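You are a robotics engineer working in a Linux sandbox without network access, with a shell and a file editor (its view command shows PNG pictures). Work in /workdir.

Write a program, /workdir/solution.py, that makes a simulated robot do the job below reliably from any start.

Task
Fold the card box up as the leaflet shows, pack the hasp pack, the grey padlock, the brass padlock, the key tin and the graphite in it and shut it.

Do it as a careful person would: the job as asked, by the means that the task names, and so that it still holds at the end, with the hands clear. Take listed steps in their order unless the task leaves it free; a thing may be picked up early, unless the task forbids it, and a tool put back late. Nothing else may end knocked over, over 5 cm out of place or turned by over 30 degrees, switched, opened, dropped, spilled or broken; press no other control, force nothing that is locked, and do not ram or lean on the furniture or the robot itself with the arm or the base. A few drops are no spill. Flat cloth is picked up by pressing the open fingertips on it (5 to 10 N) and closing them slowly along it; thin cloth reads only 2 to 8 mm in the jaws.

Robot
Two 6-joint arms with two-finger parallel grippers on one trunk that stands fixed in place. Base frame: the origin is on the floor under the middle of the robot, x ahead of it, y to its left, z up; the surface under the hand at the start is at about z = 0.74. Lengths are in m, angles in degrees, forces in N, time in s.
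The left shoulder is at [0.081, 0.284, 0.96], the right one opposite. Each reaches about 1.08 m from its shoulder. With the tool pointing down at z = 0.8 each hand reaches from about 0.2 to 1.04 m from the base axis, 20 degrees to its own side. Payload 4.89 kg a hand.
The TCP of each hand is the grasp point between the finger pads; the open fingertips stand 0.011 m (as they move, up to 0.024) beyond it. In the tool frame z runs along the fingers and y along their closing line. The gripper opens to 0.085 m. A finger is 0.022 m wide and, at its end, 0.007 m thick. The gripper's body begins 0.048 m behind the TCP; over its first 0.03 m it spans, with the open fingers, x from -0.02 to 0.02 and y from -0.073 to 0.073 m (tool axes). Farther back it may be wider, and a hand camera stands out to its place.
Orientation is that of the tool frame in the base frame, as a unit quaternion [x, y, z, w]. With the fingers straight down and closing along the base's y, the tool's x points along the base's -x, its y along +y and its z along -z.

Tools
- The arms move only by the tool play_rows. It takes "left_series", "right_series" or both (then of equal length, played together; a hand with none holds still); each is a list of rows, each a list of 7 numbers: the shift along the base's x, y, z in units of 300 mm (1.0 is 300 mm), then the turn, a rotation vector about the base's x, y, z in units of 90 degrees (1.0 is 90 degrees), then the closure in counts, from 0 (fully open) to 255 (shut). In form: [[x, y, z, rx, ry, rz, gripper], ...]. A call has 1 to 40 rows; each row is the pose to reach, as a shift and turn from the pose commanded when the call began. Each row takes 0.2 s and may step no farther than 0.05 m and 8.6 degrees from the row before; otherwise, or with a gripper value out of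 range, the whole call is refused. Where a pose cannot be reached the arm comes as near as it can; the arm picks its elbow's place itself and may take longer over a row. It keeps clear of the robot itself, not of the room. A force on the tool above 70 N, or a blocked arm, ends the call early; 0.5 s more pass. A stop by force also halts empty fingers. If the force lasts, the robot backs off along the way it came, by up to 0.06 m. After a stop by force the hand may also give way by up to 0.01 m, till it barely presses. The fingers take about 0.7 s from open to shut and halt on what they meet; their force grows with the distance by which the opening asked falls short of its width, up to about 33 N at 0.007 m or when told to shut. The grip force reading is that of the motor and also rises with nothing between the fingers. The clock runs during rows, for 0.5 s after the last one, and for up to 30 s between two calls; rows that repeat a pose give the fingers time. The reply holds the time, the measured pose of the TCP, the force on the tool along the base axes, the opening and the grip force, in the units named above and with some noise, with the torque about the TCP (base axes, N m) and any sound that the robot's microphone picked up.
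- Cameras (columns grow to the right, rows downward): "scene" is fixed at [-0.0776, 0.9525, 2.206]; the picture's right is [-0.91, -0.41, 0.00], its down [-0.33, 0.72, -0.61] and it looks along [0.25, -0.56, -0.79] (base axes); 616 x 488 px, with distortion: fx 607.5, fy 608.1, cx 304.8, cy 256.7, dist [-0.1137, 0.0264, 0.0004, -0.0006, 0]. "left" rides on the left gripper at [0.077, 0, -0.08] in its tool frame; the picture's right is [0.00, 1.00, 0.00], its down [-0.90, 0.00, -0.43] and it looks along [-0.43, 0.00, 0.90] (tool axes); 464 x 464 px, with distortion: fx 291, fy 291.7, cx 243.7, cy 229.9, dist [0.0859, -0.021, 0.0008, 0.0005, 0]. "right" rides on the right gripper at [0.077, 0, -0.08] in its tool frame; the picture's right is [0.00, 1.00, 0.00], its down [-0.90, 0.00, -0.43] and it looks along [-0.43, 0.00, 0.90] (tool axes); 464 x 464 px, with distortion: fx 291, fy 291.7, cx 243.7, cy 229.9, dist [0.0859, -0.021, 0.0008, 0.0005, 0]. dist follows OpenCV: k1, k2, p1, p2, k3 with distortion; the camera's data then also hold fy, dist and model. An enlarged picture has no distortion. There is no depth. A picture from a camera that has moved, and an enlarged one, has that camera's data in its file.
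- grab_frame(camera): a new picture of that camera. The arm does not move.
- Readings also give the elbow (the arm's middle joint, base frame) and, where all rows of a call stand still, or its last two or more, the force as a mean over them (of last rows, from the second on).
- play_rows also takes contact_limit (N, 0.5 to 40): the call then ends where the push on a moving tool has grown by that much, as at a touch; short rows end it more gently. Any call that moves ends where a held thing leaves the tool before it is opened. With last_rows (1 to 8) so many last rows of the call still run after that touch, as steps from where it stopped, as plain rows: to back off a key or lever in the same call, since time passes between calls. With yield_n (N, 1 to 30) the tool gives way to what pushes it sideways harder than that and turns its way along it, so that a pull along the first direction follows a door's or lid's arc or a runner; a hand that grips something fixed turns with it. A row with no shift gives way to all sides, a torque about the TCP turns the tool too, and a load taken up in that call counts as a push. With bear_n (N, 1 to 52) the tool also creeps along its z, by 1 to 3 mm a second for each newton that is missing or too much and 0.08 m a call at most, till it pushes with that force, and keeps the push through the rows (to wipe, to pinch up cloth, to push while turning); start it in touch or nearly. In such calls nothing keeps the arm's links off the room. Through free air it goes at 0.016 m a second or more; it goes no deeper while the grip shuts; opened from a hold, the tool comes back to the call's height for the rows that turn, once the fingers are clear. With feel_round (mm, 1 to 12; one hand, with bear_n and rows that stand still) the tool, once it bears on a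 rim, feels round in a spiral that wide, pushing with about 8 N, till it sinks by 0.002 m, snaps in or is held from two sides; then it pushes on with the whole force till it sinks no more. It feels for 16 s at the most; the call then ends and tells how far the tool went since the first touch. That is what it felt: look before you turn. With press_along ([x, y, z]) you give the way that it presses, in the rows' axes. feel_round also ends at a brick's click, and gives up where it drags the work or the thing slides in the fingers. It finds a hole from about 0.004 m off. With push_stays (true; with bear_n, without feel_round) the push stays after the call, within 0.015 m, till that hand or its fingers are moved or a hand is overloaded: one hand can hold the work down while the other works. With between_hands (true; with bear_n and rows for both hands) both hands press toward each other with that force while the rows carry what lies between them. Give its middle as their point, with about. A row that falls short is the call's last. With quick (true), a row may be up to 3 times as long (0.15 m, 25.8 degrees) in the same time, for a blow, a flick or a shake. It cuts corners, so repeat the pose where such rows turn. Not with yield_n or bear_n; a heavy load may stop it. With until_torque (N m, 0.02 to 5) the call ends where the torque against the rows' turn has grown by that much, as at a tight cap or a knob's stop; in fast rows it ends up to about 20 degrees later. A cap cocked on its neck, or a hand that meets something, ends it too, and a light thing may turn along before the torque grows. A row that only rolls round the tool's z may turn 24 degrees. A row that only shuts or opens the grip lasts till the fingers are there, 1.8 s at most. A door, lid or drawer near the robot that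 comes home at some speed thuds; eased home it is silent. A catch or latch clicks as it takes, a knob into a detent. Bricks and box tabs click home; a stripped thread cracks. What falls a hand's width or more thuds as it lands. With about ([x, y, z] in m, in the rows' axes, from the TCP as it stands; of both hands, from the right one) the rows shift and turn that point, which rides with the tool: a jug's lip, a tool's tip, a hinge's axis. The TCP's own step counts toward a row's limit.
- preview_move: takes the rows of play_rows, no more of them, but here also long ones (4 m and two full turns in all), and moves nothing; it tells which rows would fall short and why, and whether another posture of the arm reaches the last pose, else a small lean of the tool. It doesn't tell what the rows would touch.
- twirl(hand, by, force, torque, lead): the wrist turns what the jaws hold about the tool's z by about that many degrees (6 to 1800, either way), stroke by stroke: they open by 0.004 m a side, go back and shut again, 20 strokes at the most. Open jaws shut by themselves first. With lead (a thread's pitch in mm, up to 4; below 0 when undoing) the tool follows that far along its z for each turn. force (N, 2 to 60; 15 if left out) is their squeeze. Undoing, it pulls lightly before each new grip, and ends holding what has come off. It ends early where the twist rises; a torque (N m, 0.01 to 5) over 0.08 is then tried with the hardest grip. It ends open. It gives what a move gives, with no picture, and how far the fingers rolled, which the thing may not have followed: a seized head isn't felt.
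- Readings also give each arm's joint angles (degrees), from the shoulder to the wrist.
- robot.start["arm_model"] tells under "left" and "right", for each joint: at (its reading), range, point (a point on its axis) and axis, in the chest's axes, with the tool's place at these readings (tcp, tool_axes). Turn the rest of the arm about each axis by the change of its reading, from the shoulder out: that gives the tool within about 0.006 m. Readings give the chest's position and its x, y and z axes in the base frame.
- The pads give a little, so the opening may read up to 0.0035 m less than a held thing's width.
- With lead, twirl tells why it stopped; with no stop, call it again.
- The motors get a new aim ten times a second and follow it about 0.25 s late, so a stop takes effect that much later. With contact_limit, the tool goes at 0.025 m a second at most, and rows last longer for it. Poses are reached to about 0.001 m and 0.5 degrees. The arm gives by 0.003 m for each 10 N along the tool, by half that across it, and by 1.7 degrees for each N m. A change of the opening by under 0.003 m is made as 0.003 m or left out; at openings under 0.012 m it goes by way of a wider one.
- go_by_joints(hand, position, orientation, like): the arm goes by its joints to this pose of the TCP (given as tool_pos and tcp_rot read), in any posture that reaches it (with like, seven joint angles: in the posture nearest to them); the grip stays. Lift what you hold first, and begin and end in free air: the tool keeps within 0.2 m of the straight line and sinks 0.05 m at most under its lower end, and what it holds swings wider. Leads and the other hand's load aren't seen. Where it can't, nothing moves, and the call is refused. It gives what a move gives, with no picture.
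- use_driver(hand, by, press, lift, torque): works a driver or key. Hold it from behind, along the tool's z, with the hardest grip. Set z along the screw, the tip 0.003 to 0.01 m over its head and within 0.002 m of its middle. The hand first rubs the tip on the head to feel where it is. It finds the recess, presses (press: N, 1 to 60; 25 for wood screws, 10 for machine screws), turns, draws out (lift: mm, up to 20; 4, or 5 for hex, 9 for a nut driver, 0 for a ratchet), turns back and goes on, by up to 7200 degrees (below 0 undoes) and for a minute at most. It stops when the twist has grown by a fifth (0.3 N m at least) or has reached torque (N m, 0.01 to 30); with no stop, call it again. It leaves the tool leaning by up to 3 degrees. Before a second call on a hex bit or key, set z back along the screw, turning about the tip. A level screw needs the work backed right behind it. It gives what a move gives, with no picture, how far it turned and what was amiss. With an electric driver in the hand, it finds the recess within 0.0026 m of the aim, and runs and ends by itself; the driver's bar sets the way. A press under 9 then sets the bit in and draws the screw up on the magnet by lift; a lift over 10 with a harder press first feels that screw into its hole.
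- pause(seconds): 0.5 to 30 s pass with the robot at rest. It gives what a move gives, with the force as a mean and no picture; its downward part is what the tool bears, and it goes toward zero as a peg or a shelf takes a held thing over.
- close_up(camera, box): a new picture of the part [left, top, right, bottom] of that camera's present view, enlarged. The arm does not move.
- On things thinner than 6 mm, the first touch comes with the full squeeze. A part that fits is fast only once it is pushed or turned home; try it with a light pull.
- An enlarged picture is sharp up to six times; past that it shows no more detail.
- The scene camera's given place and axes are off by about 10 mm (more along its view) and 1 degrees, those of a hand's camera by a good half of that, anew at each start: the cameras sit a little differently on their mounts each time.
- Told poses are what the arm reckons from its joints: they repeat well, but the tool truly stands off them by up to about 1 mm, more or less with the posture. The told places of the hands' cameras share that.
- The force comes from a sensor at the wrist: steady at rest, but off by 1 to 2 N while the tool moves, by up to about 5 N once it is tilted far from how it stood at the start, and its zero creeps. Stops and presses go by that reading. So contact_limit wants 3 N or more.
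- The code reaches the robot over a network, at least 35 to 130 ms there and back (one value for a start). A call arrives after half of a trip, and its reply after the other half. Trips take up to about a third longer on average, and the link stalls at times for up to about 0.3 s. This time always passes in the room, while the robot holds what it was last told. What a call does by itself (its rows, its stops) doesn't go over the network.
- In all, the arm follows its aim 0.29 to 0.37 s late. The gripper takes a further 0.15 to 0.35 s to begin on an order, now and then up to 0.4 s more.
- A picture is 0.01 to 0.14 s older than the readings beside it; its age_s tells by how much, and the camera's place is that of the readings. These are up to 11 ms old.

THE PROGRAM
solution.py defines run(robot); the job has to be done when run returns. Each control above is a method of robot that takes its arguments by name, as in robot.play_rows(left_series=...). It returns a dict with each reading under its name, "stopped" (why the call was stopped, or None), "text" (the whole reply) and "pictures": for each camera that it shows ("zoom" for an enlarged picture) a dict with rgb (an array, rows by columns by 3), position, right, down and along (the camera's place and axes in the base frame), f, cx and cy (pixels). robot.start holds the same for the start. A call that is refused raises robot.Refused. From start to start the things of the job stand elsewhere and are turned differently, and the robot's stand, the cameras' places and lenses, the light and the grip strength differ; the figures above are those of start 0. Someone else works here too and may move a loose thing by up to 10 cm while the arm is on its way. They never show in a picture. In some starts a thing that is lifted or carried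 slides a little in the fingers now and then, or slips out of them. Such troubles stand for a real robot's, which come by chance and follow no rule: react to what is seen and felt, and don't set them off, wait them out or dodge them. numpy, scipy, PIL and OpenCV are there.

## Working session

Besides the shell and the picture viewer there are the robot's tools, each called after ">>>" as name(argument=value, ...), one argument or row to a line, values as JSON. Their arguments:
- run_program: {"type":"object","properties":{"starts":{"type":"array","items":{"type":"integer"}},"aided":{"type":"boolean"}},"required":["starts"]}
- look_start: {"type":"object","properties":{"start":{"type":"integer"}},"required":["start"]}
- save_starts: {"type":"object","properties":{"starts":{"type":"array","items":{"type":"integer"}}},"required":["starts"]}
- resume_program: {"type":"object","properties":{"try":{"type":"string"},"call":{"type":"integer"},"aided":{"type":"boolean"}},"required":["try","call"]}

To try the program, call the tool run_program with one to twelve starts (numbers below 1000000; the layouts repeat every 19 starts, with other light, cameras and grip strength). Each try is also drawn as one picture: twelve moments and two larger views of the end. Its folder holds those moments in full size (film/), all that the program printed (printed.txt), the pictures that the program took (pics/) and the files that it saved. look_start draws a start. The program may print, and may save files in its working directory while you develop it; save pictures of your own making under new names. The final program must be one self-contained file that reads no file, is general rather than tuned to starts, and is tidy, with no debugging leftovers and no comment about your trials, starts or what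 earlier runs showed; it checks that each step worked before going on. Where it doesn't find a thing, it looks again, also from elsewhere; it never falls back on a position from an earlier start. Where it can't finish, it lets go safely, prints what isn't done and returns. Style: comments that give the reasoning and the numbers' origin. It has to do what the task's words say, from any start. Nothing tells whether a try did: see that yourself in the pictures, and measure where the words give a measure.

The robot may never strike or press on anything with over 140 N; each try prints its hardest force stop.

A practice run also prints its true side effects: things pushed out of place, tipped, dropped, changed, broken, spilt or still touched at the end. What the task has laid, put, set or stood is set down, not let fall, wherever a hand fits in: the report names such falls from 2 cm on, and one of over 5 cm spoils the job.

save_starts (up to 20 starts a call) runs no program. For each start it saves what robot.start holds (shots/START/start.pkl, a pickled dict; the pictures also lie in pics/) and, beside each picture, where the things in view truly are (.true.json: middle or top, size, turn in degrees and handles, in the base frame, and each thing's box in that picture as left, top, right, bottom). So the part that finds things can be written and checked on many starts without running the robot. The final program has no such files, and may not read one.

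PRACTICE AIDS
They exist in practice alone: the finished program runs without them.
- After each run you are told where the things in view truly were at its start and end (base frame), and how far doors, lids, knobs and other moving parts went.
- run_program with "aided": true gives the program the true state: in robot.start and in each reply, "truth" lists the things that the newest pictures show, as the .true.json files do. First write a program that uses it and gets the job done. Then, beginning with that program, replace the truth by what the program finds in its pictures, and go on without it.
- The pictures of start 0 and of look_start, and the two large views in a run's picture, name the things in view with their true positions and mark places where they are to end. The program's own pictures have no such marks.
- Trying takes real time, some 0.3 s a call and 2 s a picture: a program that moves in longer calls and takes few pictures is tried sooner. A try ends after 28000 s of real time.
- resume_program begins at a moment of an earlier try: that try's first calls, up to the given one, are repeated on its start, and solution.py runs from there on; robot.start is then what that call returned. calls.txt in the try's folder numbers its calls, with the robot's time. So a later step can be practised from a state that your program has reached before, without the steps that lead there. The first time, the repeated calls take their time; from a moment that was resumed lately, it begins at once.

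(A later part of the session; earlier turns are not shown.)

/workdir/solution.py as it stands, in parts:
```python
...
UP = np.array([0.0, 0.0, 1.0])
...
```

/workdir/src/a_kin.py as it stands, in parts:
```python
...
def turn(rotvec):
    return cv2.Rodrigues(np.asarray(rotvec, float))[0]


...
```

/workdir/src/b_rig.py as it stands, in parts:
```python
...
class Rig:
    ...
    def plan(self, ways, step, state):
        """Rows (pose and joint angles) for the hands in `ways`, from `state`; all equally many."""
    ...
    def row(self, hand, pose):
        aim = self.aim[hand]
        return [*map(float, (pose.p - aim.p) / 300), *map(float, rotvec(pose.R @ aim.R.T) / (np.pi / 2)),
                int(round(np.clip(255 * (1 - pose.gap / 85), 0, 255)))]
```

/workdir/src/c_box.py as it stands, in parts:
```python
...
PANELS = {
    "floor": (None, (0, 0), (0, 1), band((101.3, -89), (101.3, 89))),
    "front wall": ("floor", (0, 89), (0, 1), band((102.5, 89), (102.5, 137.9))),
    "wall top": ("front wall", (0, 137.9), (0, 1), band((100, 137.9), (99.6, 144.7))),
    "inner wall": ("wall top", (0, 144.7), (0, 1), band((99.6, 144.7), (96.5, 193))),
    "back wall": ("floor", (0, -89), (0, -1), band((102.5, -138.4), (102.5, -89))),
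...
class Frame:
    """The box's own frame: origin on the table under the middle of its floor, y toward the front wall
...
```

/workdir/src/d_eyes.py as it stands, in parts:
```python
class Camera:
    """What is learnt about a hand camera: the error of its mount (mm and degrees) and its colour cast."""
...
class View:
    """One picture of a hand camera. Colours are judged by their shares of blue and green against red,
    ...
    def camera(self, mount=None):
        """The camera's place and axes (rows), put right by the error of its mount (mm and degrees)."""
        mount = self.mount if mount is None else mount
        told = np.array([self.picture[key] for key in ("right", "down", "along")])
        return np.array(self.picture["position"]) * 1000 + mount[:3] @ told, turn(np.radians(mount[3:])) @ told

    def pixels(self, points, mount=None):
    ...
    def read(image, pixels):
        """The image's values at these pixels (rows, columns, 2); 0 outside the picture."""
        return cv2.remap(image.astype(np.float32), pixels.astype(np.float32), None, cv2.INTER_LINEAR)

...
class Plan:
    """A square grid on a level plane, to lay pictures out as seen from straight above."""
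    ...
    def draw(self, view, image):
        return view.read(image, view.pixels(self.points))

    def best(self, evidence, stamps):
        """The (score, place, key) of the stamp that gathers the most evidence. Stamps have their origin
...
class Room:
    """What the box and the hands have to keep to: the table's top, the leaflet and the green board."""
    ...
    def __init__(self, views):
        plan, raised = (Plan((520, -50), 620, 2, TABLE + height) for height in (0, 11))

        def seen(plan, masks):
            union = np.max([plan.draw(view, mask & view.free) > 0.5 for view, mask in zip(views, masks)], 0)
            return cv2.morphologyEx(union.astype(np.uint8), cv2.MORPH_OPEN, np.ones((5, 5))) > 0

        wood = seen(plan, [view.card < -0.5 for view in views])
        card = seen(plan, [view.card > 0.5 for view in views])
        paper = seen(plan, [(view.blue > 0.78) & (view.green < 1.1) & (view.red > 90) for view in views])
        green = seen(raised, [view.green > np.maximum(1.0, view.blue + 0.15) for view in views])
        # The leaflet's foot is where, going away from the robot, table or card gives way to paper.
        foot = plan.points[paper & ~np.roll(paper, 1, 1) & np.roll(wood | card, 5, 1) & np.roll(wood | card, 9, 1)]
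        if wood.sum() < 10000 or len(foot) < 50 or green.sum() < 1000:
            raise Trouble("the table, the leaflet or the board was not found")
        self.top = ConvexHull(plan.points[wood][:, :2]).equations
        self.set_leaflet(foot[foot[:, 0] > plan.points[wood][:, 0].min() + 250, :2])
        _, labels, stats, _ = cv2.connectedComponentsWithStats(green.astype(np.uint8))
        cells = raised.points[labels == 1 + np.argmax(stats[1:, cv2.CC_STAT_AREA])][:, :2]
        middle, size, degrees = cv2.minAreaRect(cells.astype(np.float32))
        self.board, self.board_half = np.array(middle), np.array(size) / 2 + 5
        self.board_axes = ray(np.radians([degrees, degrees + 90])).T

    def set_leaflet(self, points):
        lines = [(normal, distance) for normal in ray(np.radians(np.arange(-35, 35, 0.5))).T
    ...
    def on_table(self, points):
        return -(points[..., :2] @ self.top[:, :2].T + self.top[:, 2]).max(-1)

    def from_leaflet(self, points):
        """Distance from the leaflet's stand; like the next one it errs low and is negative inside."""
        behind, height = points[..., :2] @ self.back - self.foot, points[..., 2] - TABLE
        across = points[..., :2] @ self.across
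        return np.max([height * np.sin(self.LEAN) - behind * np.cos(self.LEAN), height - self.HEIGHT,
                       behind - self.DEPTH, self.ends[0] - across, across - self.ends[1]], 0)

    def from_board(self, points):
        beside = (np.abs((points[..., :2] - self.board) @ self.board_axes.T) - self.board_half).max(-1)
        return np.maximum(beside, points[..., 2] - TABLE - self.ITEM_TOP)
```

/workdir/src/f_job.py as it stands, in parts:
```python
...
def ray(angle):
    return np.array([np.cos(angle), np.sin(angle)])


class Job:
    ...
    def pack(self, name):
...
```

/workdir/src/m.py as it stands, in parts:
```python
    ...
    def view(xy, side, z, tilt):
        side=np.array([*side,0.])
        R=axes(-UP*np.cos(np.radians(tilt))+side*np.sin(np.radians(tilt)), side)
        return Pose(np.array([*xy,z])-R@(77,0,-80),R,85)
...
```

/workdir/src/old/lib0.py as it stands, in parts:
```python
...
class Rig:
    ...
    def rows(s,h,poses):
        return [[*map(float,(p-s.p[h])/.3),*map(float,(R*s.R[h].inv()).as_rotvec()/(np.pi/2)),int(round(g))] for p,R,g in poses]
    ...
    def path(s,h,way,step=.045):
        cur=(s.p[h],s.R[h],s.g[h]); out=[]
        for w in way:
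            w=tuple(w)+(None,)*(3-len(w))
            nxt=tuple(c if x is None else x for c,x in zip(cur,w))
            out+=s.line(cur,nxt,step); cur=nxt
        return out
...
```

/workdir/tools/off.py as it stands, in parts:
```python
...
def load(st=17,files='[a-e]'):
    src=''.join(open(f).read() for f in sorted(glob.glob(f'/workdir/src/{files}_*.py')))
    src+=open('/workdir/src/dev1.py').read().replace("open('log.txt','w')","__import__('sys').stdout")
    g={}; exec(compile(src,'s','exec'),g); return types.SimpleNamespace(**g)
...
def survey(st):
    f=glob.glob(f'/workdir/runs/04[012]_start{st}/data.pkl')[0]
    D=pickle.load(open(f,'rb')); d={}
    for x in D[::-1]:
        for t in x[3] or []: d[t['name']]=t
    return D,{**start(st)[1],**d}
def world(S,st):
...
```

```bash
cd /workdir && python3 - <<'E'
s=open('src/d_eyes.py').read()
a='''        self.set_leaflet(foot[foot[:, 0] > plan.points[wood][:, 0].min() + 250, :2])
'''
s=s.replace(a,'')
s=s.replace('''        self.board_axes = ray(np.radians([degrees, degrees + 90])).T
''','''        self.board_axes = ray(np.radians([degrees, degrees + 90])).T
        self.set_leaflet(foot[(foot[:, 0] > plan.points[wood][:, 0].min() + 250) & (self.from_board(foot) > 20), :2])
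''')
open('src/d_eyes.py','w').write(s)
E
python3 /tmp/a.py | cut -c1-70 | awk 'NR==6||NR==16'
cat > /tmp/b.py <<'E'
import sys,cv2; sys.path.insert(0,'/workdir/tools')
from off import *
S=load(); rows=[]; N=["hasp pack","grey padlock","brass padlock","key tin","graphite"]; C={n:[] for n in N+['board']}
DS=[]
for st in range(19):
    B,R,M,D,d=world(S,st); DS.append((st,{h:c.__dict__ for h,c in M.items()}))
    for tag,h,p,tr in D:
        if tag!='board': continue
        v=S.View(p,M[h]); row=[]
        for n in N:
            t={x['name']:x for x in tr}.get(n,d[n]); a=np.radians(t['yaw']); X,Y=np.meshgrid(np.arange(-55,55,.75),np.arange(40,-40,-.75))
            P=np.stack([t['centre'][0]*1000+X*np.cos(a)-Y*np.sin(a),t['centre'][1]*1000+X*np.sin(a)+Y*np.cos(a),X*0+t['foot_top_z'][1]*1000],-1)
            px=v.pixels(P); row.append(v.read(v.rgb,px).clip(0,255).astype(np.uint8)[...,::-1])
            m=(abs(X)<t['size'][0]*400)&(abs(Y+(13 if 'padl' in n else 0))<11)
            C[n].append([np.median(v.read(i,px)[m]) for i in (v.green,v.blue,v.red)])
            if n=='key tin': m=(abs(X)>35); C['board'].append([np.median(v.read(i,px)[m]) for i in (v.green,v.blue,v.red)])
        rows.append(np.hstack(row))
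pickle.dump(dict(DS),open('/workdir/v/cams.pkl','wb'))
np.set_printoptions(precision=2)
for n,c in C.items(): print(n,np.percentile(c,[0,25,50,75,100],0).T.round(2).tolist())
cv2.imwrite('/workdir/v/m.png',np.hstack([np.vstack(rows[:8]),np.vstack(rows[8:16])]))
E
python3 /tmp/b.py
```

```text
5 [ 560. -276.] -30 edge 390 foot 1 -0.1 [-213.  310.] bd [ 0. -0.] | 
15 [ 480. -174.] 13 edge 340 foot -1 -0.0 [-211.  243.] bd [-2. -1.] |
hasp pack [[1.37, 1.44, 1.47, 1.51, 1.64], [2.09, 2.2, 2.28, 2.42, 2.69], [34.71, 51.17, 57.64, 65.95, 80.21]]
grey padlock [[0.98, 0.98, 0.99, 0.99, 1.0], [0.95, 0.97, 0.98, 0.99, 1.01], [73.43, 87.9, 109.67, 130.2, 136.13]]
brass padlock [[0.73, 0.76, 0.78, 0.86, 1.01], [0.29, 0.31, 0.34, 0.47, 0.99], [111.09, 153.38, 175.38, 209.31, 257.66]]
key tin [[1.31, 1.63, 1.71, 1.73, 1.78], [1.0, 1.02, 1.06, 1.09, 1.11], [33.53, 57.2, 62.4, 85.72, 130.84]]
graphite [[0.45, 0.48, 0.5, 0.55, 0.79], [0.22, 0.27, 0.3, 0.41, 0.67], [134.91, 180.96, 195.86, 219.15, 257.6]]
board [[0.63, 0.65, 0.95, 1.14, 1.17], [0.28, 0.38, 0.69, 0.79, 0.82], [46.25, 87.04, 95.02, 111.26, 151.67]]
```

View /workdir/v/m.png

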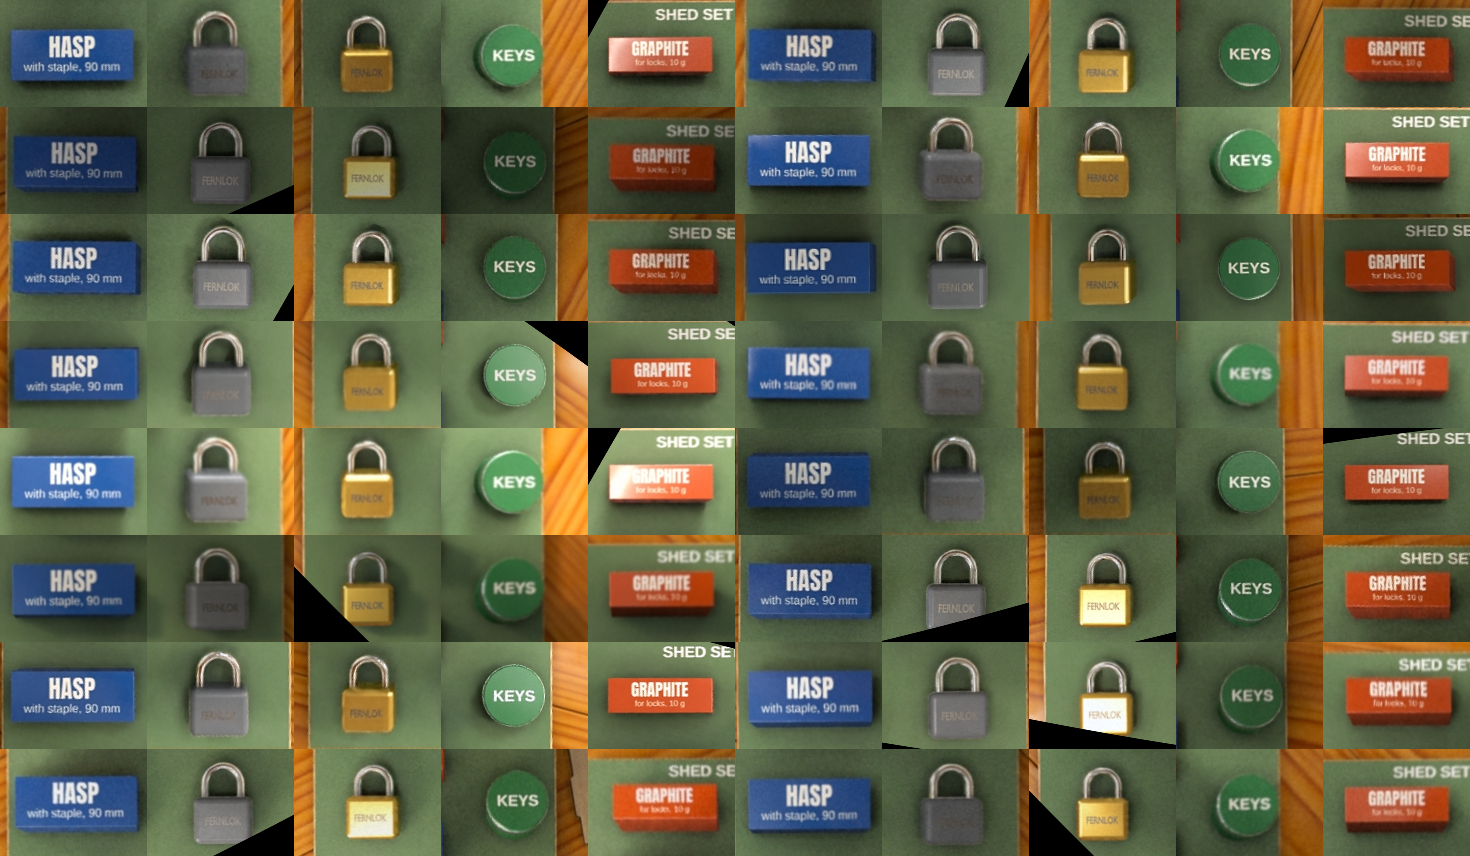

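```bash
cd /workdir && cat > src/e_items.py <<'E'


class Item:
    """A thing to pack. Its own x runs along its length, on a padlock toward the shackle; the jaws close
    across its width. Sizes are those of its body (mm), hues in degrees."""

    def __init__(self, name, size, hues, place, along, shackle=0, disc=False):
        self.name, self.hues, self.place, self.along = name, hues, place, along
        self.length, self.width, self.height = size
        self.shackle, self.disc = shackle, disc
        corners = ray(np.radians(np.arange(0, 360, 20))).T if disc else [(1, 1), (1, -1), (-1, -1), (-1, 1)]
        self.body = np.multiply(corners, size[:2]) / 2
        foot, top, out = self.length / 2, self.length / 2 + shackle, 0.37 * self.width
        bars = [[(foot, out), (top - 9, out), (top - 9, out - 6), (foot, out - 6)],
                [(top - 9, out), (top, out - 11), (top, 0), (top - 6, 0), (top - 11, out - 6)]]
        self.bars = [np.multiply(bar, (1, s)) for bar in bars for s in (1, -1)] if shackle else []

    def evidence(self, view):
        """+1 for the thing's own colour and -1 for others. Glare and lettering only add white, so hue
        tells the things apart, and white counts a little for any of them."""
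        hue, colour, light = np.moveaxis(cv2.cvtColor(cv2.GaussianBlur(view.rgb, (0, 0), 0.8), cv2.COLOR_RGB2HSV), 2, 0)
        pale = colour < 0.17
        if self.hues:
            # Card, at a hue of 33, is the only dull colour that comes close to one of theirs.
            own = (hue > self.hues[0]) & (hue < self.hues[1]) & ~pale & ((abs(hue - 33) > 9) | (colour > 0.55))
        else:
            own = pale & (light > 40) & (light < 215)
        return np.select([own, pale & (light > 150), pale], [1, 0.4, -0.2], -1) * view.free

    def find(self, view, near, reach, room):
        """Its foot's middle and its heading, within `reach` of the point `near`; None if it is not there."""
        evidence, eye = self.evidence(view), view.camera()[0]
        foot, heading, span = np.array(near, float), 0, 0 if self.disc else 180 if self.shackle else 90
        for cell, step in ((2, 6), (1, 1)):
            plan = Plan(foot, reach + 70, cell, foot[2] + self.height)
            # Seen from aside, the thing's foot peeps out from under its top, toward the camera.
            peep = (eye - foot)[:2] * self.height / (eye - foot)[2]
            seen = np.where((room.on_table(plan.points) > 0) & (room.from_leaflet(plan.points) > 0),
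                            plan.draw(view, evidence), -1).astype(np.float32)
            score, place, heading = plan.best(seen, ((a, self.stamp(plan, a, peep)) for a in
                                                     heading + np.radians(np.arange(-span, span + 1, step))))
            foot[:2], reach, span = place, 0, min(span, 6)
        return (foot, heading, score) if score > 0.6 else None

    def stamp(self, plan, heading, peep):
        """The thing's shape less a border round it, scaled so that a perfect match gives 1.5."""
        R = turn(UP * heading)[:2, :2].T
        body = plan.stamp([np.vstack([self.body @ R, self.body @ R + peep])], 70)
        shape = np.maximum(body, plan.stamp([bar @ R + peep / 2 for bar in self.bars], 70))
        border = cv2.dilate(shape, np.ones((3, 3)), iterations=6 // plan.cell) - shape
        return shape / shape.sum() - 0.5 * border / border.sum()

    def outline(self, foot, heading):
        flat = np.vstack([self.body, *self.bars])
        return foot + np.column_stack([flat, np.zeros(len(flat))]) @ turn(UP * heading).T


# In the order of packing. The places (box frame) leave room for the fingers between the things, and for
# the lid's wings and tuck along the walls.
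ITEMS = [Item("hasp pack", (92, 38, 18), (195, 255), (-34, 33), (1, 0)),
         Item("grey padlock", (38, 45, 18), None, (-52, -22), (0, -1), shackle=27),
         Item("brass padlock", (33, 40, 16), (36, 66), (8, -22), (0, -1), shackle=26),
         Item("key tin", (46, 46, 18), (110, 165), (52, 36), (0, 1), disc=True),
         Item("graphite", (78, 26, 18), (-1, 20), (62, -33), (0, 1))]
E
cat >> tools/off.py <<'E'
def cached(S,st):
    b,r=pickle.load(open('/workdir/v/worlds.pkl','rb'))[st]
    B=S.Frame.__new__(S.Frame); B.__dict__.update(b); R=S.Room.__new__(S.Room); R.__dict__.update(r)
    M={h:S.Camera() for h in S.HANDS}
    for h,c in pickle.load(open('/workdir/v/cams.pkl','rb'))[st].items(): M[h].__dict__.update(c)
    return B,R,M
E
cat > /tmp/c.py <<'E'
import sys,time; sys.path.insert(0,'/workdir/tools')
from off import *
S=load(); np.set_printoptions(precision=1,suppress=True,linewidth=220)
for st in range(19):
    B,R,M=cached(S,st); D,d=survey(st)
    for tag,h,p,tr in D:
        if (tag,h) not in (('board','left'),('over','left')): continue
        v=S.View(p,M[h]); s=''; t0=time.time()
        for it in S.ITEMS:
            t={x['name']:x for x in tr}.get(it.name,d[it.name]); a=np.radians(t['yaw']+(90 if it.shackle else 0))
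            c=np.array(t['centre'][:2])*1000-S.ray(a)*it.shackle/2
            f=it.find(v,[*R.board,751],200,R)
            if f is None: s+=' |  none          '; continue
            per=360 if it.shackle else 180; e=0 if it.disc else (np.degrees(f[1]-a)+per/2)%per-per/2
            s+=' | %4.1f %4.0f %.2f'%(np.linalg.norm(f[0][:2]-c),e,f[2])
        print('%2d'%st,tag[0],s,round(time.time()-t0,1))
E
python3 /tmp/c.py
```

```text
 0 o  |  1.8    1 1.13 |  2.2   -1 1.18 |  2.8   -3 1.11 |  1.8    0 1.00 |  1.8    1 0.90 0.7
 0 b  |  2.1    0 1.34 |  4.5    6 0.82 |  2.9    1 0.82 |  1.1    0 1.10 |  0.2    1 1.03 0.7
 1 o  |  0.2    0 1.36 |  3.2   -1 1.14 |  1.5    0 1.09 |  0.2    0 1.22 |  1.9    2 1.09 0.6
 1 b  |  1.2   -1 1.23 |  3.2   -1 1.03 |  0.3   -1 0.95 |  0.2    0 1.06 |  2.3    0 1.16 0.6
 2 o  |  1.0    0 1.31 |  3.1   -2 1.08 |  2.5   -5 0.86 |  0.5    0 1.29 |  2.0   -2 0.99 0.7
 2 b  |  2.4   -1 1.29 |  3.1    1 1.00 |  1.4    0 0.88 |  1.7    0 1.11 |  1.0   -2 1.07 0.7
 3 o  |  1.4    1 1.29 |  none           |  2.0    1 1.06 |  1.4    0 1.08 |  1.4    2 0.87 0.6
 3 b  |  1.6    2 1.26 |  5.1    0 0.97 |  2.1   -3 0.88 |  0.6    0 1.20 |  2.3    1 1.14 0.6
 4 o  |  0.6   -1 1.30 |  2.5    1 1.22 |  2.1   -1 1.11 |  0.8    0 1.13 |  0.8    2 0.92 0.6
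 5 o  |  2.0    1 1.35 |  2.6    4 1.08 |  0.6    0 0.92 |  1.2    0 1.21 |  1.3    1 1.09 0.6
 6 o  |  0.6    0 1.32 |  2.5    1 0.99 |  0.8   -1 1.12 |  0.6    0 1.21 |  0.6    0 0.73 0.6
 6 b  |  0.6    0 1.34 |  3.8    5 0.83 |  1.4    0 0.98 |  0.9    0 1.00 |  0.6    0 0.75 0.6
 7 o  |  1.1   -2 1.26 |  1.9    1 1.13 |  1.2   -1 1.14 |  1.9    0 1.04 |  none           0.6
 7 b  |  1.8   -2 1.26 |  3.2   -1 0.92 |  1.5   -1 0.88 |  0.8    0 0.91 |  0.3   -2 0.98 0.6
 8 o  |  2.3    0 1.34 |  3.4    0 1.04 |  1.8    1 0.78 |  0.6    0 1.21 |  1.9    1 0.93 0.6
 8 b  |  3.7    1 1.27 |  4.6    2 0.89 |  2.4   -2 0.85 |  2.2    0 1.20 |  3.9   -1 1.06 0.6
 9 o  |  2.4    0 1.34 |  4.4    3 1.14 |  2.1   -1 0.86 |  3.4    0 1.17 |  2.4   -2 0.94 0.6
 9 b  |  1.8    1 1.28 |  3.5    3 0.98 |  2.3    1 0.92 |  3.5    0 0.95 |  0.9   -2 1.17 0.6
10 o  |  0.7    0 1.24 |  4.3    1 1.07 |  none           |  1.3    0 1.14 |  0.7    0 1.14 0.6
10 b  |  1.3   -1 1.26 |  4.5   -4 1.01 |  2.1    1 0.82 |  1.1    0 1.11 |  1.0    0 1.04 0.6
11 o  |  3.7    0 1.28 |  1.5    2 0.93 |  1.6   -3 0.93 |  4.2    0 0.98 |  2.0   -3 1.07 0.6
11 b  |  0.3    0 1.34 |  2.8   -2 0.85 |  1.3   -1 0.94 |  1.7    0 1.09 |  1.1    1 1.09 0.6
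12 o  |  1.4    0 1.33 |  3.6    2 1.11 |  1.0    3 1.03 |  1.0    0 1.14 |  1.0    1 0.93 0.6
12 b  |  4.1    0 1.28 |  3.5    0 0.92 |  1.4   -1 0.85 |  2.2    0 1.16 |  1.0   -2 0.98 0.6
13 o  |  1.6    0 1.29 |  1.3    3 1.10 |  0.8   -2 1.00 |  0.4    0 1.26 |  0.4   -4 1.10 0.6
13 b  |  1.8    0 1.34 |  3.0   -1 0.86 |  1.1    3 0.98 |  1.8    0 1.10 |  2.2    2 1.17 0.6
14 o  |  0.6    0 1.31 |  2.3   -3 0.93 |  1.6    2 0.99 |  4.2    0 0.77 |  0.6    0 1.04 0.7
14 b  |  1.7   -1 1.26 |  4.5    6 0.90 |  1.6   -2 0.94 |  0.6    0 1.05 |  0.6    0 1.10 0.7
15 o  |  0.4   -1 1.34 |  3.3    2 1.07 |  1.8    1 1.11 |  1.3    0 1.12 |  1.8   -1 1.00 0.6
15 b  |  2.5    0 1.29 |  4.3    3 0.86 |  0.7    0 0.94 |  0.4    0 1.17 |  0.7   -2 1.00 0.7
16 o  |  1.3    0 1.34 |  3.0    1 1.09 |  2.3    0 1.03 |  0.9    0 1.12 |  0.9    4 1.09 0.7
16 b  |  0.9   -1 1.32 |  3.4   -3 0.96 |  3.0   -1 0.71 |  2.2    0 0.88 |  1.0    1 1.14 0.7
17 o  |  0.6   -1 1.34 |  2.6    0 1.18 |  1.7    0 1.14 |  0.6    0 1.23 |  0.6   -2 1.08 0.7
17 b  |  1.6    0 1.29 |  3.3    3 0.93 |  1.7    0 0.96 |  0.5    0 1.07 |  1.3   -2 1.09 0.7
18 o  |  3.4    0 1.32 |  4.3   -1 1.09 |  3.0    2 0.64 |  2.6    0 1.23 |  2.0    0 1.25 0.7
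```

```bash
cd /workdir && ls -la . src tools && cat tools/build.py
```

```text
.:
total 80
drwxr-xr-x  9 agent agent  4096 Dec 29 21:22 .
drwxr-xr-x 22 root  root   4096 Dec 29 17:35 ..
drwxr-xr-x  2 agent agent  4096 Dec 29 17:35 pics
drwxr-xr-x 59 agent agent  4096 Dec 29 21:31 runs
drwxr-xr-x 21 agent agent  4096 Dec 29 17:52 shots
-rw-r--r--  1 agent agent 34229 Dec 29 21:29 solution.py
drwxr-xr-x  3 agent agent  4096 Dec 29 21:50 src
drwxr-xr-x  3 agent agent  4096 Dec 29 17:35 start0
drwxr-xr-x  2 agent agent  4096 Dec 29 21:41 tools
drwxr-xr-x  2 agent agent  4096 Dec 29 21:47 v

src:
total 80
drwxr-xr-x 3 agent agent  4096 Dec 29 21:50 .
drwxr-xr-x 9 agent agent  4096 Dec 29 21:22 ..
-rw-r--r-- 1 agent agent  4515 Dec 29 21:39 a_kin.py
-rw-r--r-- 1 agent agent  6042 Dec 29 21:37 b_rig.py
-rw-r--r-- 1 agent agent  3811 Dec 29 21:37 c_box.py
-rw-r--r-- 1 agent agent 13993 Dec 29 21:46 d_eyes.py
-rw-r--r-- 1 agent agent  2842 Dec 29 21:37 dev1.py
-rw-r--r-- 1 agent agent  4075 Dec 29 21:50 e_items.py
-rw-r--r-- 1 agent agent 16795 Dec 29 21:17 f_job.py
-rw-r--r-- 1 agent agent  1434 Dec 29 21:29 m.py
drwxr-xr-x 2 agent agent  4096 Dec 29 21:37 old

tools:
total 32
drwxr-xr-x 2 agent agent 4096 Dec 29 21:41 .
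drwxr-xr-x 9 agent agent 4096 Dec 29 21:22 ..
-rw-r--r-- 1 agent agent  393 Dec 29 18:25 build.py
-rw-r--r-- 1 agent agent  956 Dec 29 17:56 cam.py
-rw-r--r-- 1 agent agent  690 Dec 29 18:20 grip.py
-rw-r--r-- 1 agent agent  592 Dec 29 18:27 last.py
-rw-r--r-- 1 agent agent 2013 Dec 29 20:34 lay.py
-rw-r--r-- 1 agent agent 1705 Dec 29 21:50 off.py
import sys,pickle,glob
st=int(sys.argv[1]) if len(sys.argv)>1 else 17
src=''.join(open(f).read() for f in sorted(glob.glob('/workdir/src/[a-h]_*.py')))
src+=open('/workdir/src/dev1.py').read()
src+='\nARM_MODEL=%r\n'%pickle.load(open(f'/workdir/shots/{st}/start.pkl','rb'))['arm_model']
src+=open('/workdir/src/m.py').read()
compile(src,'s','exec')
open('/workdir/solution.py','w').write(src)
```

```bash
cd /workdir && cat src/a_kin.py src/b_rig.py
```

```text
import re

import numpy as np
import cv2
from scipy.optimize import least_squares
from scipy.spatial import ConvexHull
from scipy.spatial.transform import Rotation

HANDS = ("left", "right")
UP = np.array([0.0, 0.0, 1.0])
TABLE = 740.0


class Trouble(Exception):
    """A step did not work out and cannot be mended."""


def unit(v):
    v = np.asarray(v, float)
    return v / np.linalg.norm(v)


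def ray(angle):
    return np.array([np.cos(angle), np.sin(angle)])


def turn(rotvec):
    return cv2.Rodrigues(np.asarray(rotvec, float))[0]


def rotvec(matrix):
    return Rotation.from_matrix(matrix).as_rotvec()


def axes(fingers, camera):
    """Tool axes (columns) with z along `fingers` and the hand camera on the side `camera`."""
    z = unit(fingers)
    x = unit(camera - z * np.dot(camera, z))
    return np.column_stack([x, np.cross(z, x), z])


def tip_reach(gap):
    """How far the fingertips stand beyond the TCP: they swing on a 57.5 mm link,
    from the stated 11 mm when open to 24 mm when shut."""
    return np.sqrt(57.5 ** 2 - (gap / 2 - 5.5) ** 2) - 33.0


def chain(a, b, radius, count):
    return np.column_stack([np.linspace(a, b, count), np.full(count, radius)])


def gripper_balls(gap):
    """Balls (x, y, z, radius; tool frame) that cover the gripper, its camera and its cable box."""
    tip, share = tip_reach(gap), gap / 85
    parts = [chain((0, 0, -190), (0, 0, -85), 42, 5), chain((45, 0, -115), (80, 0, -101), 25, 3),
             chain((-40, 0, -103), (-40, 0, -103), 27, 1)]
    for side in (-1, 1):
        knuckle = (0, side * (gap / 2 + 21), tip - 51)
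        parts += [chain((0, side * (gap / 2 + 3), tip - 10), (0, side * (gap / 2 + 3), tip - 40), 11, 3),
                  chain(knuckle, (0, side * (53 + 8 * share), -64 - 24 * share), 14, 4),
                  chain((0, side * (gap / 2 + 6), tip - 52), (0, side * 13, -78), 19, 3)]
    return np.vstack(parts)


class Arm:
    """Kinematics of one arm, from the model that the robot tells at the start."""
    USED = [0, 1, 3, 4, 5, 6]

    def __init__(self, model, chest):
        self.zero = np.radians(model["at"])[self.USED]
        self.range = np.radians(model["range"])[self.USED]
        self.points = np.array(model["point"])[self.USED] * 1000 + chest
        self.axes = np.array([unit(a) for a in np.array(model["axis"])[self.USED]])
        self.tcp = np.array(model["tcp"]) * 1000 + chest
        self.tool = Rotation.from_matrix(np.array(model["tool_axes"]).T).as_matrix()

    def forward(self, q):
        R, t, points, dirs = np.eye(3), np.zeros(3), [], []
        for point, axis, change in zip(self.points, self.axes, q - self.zero):
            points.append(R @ point + t)
            dirs.append(R @ axis)
            R = R @ turn(axis * change)
            t = points[-1] - R @ point
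        return R @ self.tcp + t, R @ self.tool, np.array(points), np.array(dirs)

    def solve(self, p, R, q):
        """Joint angles next to q that give the pose, or None."""
        for _ in range(40):
            at, tool, points, dirs = self.forward(q)
            error = np.r_[(p - at) / 300, cv2.Rodrigues(R @ tool.T)[0].ravel()]
            if np.abs(error).max() < 1e-3:
                return q
            J = np.hstack([np.cross(dirs, at - points) / 300, dirs]).T
            step = np.linalg.solve(J.T @ J + 1e-4 * np.eye(6), J.T @ error)
            q = q + step * min(1, 0.4 / np.abs(step).max())
        return None

    def within(self, q, margin=np.radians(3)):
        return bool(np.all(q > self.range[:, 0] + margin) and np.all(q < self.range[:, 1] - margin))

    def balls(self, q, gap):
        """Balls (x, y, z, radius; base frame) that cover the arm and its gripper."""
        at, tool, (_, shoulder, elbow, wrist1, wrist2, _), dirs = self.forward(q)
        inward = unit(wrist2 - wrist1)
        upper = elbow + inward * np.dot(shoulder - elbow, inward)
        wrist3 = at - tool[:, 2] * 242
        hand = gripper_balls(gap)
        hand[:, :3] = hand[:, :3] @ tool.T + at
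        return np.vstack([chain(shoulder, upper, 60, 8), chain(upper, elbow, 62, 3), chain(elbow, wrist1, 42, 12),
                          chain(wrist1 - inward * 20, wrist2, 42, 5),
                          chain(wrist2 + unit(wrist2 - wrist3) * 25, wrist3, 42, 5),
                          chain(wrist3 - tool[:, 2] * 28, wrist3 + tool[:, 2] * 30, 42, 3), hand])


def ball_gap(a, b):
    return (np.linalg.norm(a[:, None, :3] - b[None, :, :3], axis=2) - a[:, None, 3] - b[None, :, 3]).min()


class Pose:
    """TCP position (mm, base frame), tool axes and jaw opening (mm)."""

    def __init__(self, p, R, gap):
        self.p, self.R, self.gap = np.asarray(p, float), R, gap

    @property
    def tip(self):
        return self.p + self.R[:, 2] * tip_reach(self.gap)

    def moved(self, shift=(0, 0, 0), gap=None):
        return Pose(self.p + shift, self.R, self.gap if gap is None else gap)


class Rig:
    """Both arms, driven by absolute poses instead of rows."""
    ROW_TURN = np.radians(8.3)      # just under the 8.6 degrees that a row may turn

    def __init__(self, robot):
        self.robot, self.reply = robot, robot.start
        chest = np.array(robot.start["chest position"]) * 1000
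        self.arms = {h: Arm(MODEL(robot)[h], chest) for h in HANDS}
        self.aim = {h: self.measured(h) for h in HANDS}
        self.obstacles = []

    def measured(self, hand):
        return Pose(np.array(self.reply[hand + "_tool_pos"]) * 1000,
                    Rotation.from_quat(self.reply[hand + "_tcp_rot"]).as_matrix(), min(self.opening(hand), 85))

    def opening(self, hand):
        return self.reply[hand + "_finger_gap"] * 1000

    def force(self, hand):
        return np.array(self.reply.get(hand + "_mean force", self.reply[hand + "_contact_force"]), float)

    def joints(self, hand):
        return np.radians(self.reply[hand + "_joint angles"])[Arm.USED]

    def settle(self, hand):
        """Take the measured pose as the aim, after the robot has chosen the aim itself."""
        self.aim[hand] = self.measured(hand).moved(gap=self.aim[hand].gap)

    def line(self, hand, a, b, q, step):
        """Rows from pose a to pose b and their joint angles. The wrist rolls whichever way round
        its last joint allows."""
        arm = self.arms[hand]
        across = np.cross(a.R[:, 2], b.R[:, 2])
        swing = across / max(np.linalg.norm(across), 1e-9) * np.arccos(np.clip(a.R[:, 2] @ b.R[:, 2], -1, 1))
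        short = rotvec((turn(swing) @ a.R).T @ b.R)[2]
        for roll in (short, short - np.copysign(2 * np.pi, short)):
            count = max(np.linalg.norm(b.p - a.p) / step, np.hypot(np.linalg.norm(swing), roll) / self.ROW_TURN)
            count = max(1, int(np.ceil(count - 1e-6)))
            poses, angles, now = [], [], q
            for t in np.arange(1, count + 1) / count:
                pose = Pose(a.p + (b.p - a.p) * t, turn(swing * t) @ a.R @ turn(UP * roll * t),
                            a.gap + (b.gap - a.gap) * t)
                now = arm.solve(pose.p, pose.R, now)
                if now is None or not arm.within(now):
                    break
                poses.append(pose)
                angles.append(now)
            else:
                return poses, angles
        raise Trouble(f"the {hand} arm cannot reach {np.round(b.p)}")

    def plan(self, ways, step, state):
        """Rows (pose and joint angles) for the hands in `ways`, from `state`; all equally many."""
        rows = {}
        for hand, way in ways.items():
            rows[hand] = [state[hand]]
            for goal in way:
                pose, q = rows[hand][-1]
                rows[hand] += zip(*self.line(hand, pose, goal, q, step))
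        count = max(map(len, rows.values()))
        return {h: (r + r[-1:] * (count - len(r)))[1:] for h, r in rows.items()}

    def state(self):
        return {h: (self.aim[h], self.joints(h)) for h in HANDS}

    def clearance(self, stages, step=45):
        """The least room (mm) between the arms, or an arm and an obstacle, if these moves were made in turn."""
        state, least = self.state(), np.inf
        for ways in stages:
            for row in zip(*[[(h, r) for r in rows] for h, rows in self.plan(ways, step, state).items()]):
                state.update(row)
                balls = {h: self.arms[h].balls(q, pose.gap) for h, (pose, q) in state.items()}
                least = min(least, ball_gap(*balls.values()),
                            *[room(balls[h]) for room in self.obstacles for h in ways])
        return least

    def move(self, ways, step=45, rest=0, carrying=False, **options):
        """Run each hand along its list of poses, `step` mm a row, then stand for `rest` rows.
        Gives the robot's reason if it stopped early."""
        room = self.clearance([ways], step)
        if room < 15:
            log("   !! room", round(room))
        if room < 0:
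            raise Trouble("there is no room for the arms")
        rows = {h: [pose for pose, _ in r + r[-1:] * rest] for h, r in self.plan(ways, step, self.state()).items()}
        count = max(map(len, rows.values()))
        first = 0
        while first < count:
            last = min(first + 40, count)
            # A call ends before it has turned a hand by half a turn, where a rotation vector flips.
            while any(np.linalg.norm(rotvec(pose.R @ self.aim[h].R.T)) > 2.9
                      for h in rows for pose in rows[h][first:last]):
                last -= 1
            series = {h + "_series": [self.row(h, pose) for pose in rows[h][first:last]] for h in rows}
            self.reply = self.robot.play_rows(**series, **options)
            self.aim.update({h: rows[h][last - 1] for h in rows})
            stop = self.reply["stopped"]
            if stop:
                for h in rows:
                    self.settle(h)
                if carrying or "left the tool" not in stop:
                    return stop
                # Card that springs out of the fingers is no loss: go on with the row that was cut short.
                last = first + int(re.search(r"row (\d+)", stop).group(1)) - 1
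                for h in rows:
                    rows[h].insert(last, rows[h][max(last - 1, 0)])
                count += 1
            first = last
        return None

    def row(self, hand, pose):
        aim = self.aim[hand]
        return [*map(float, (pose.p - aim.p) / 300), *map(float, rotvec(pose.R @ aim.R.T) / (np.pi / 2)),
                int(round(np.clip(255 * (1 - pose.gap / 85), 0, 255)))]
```

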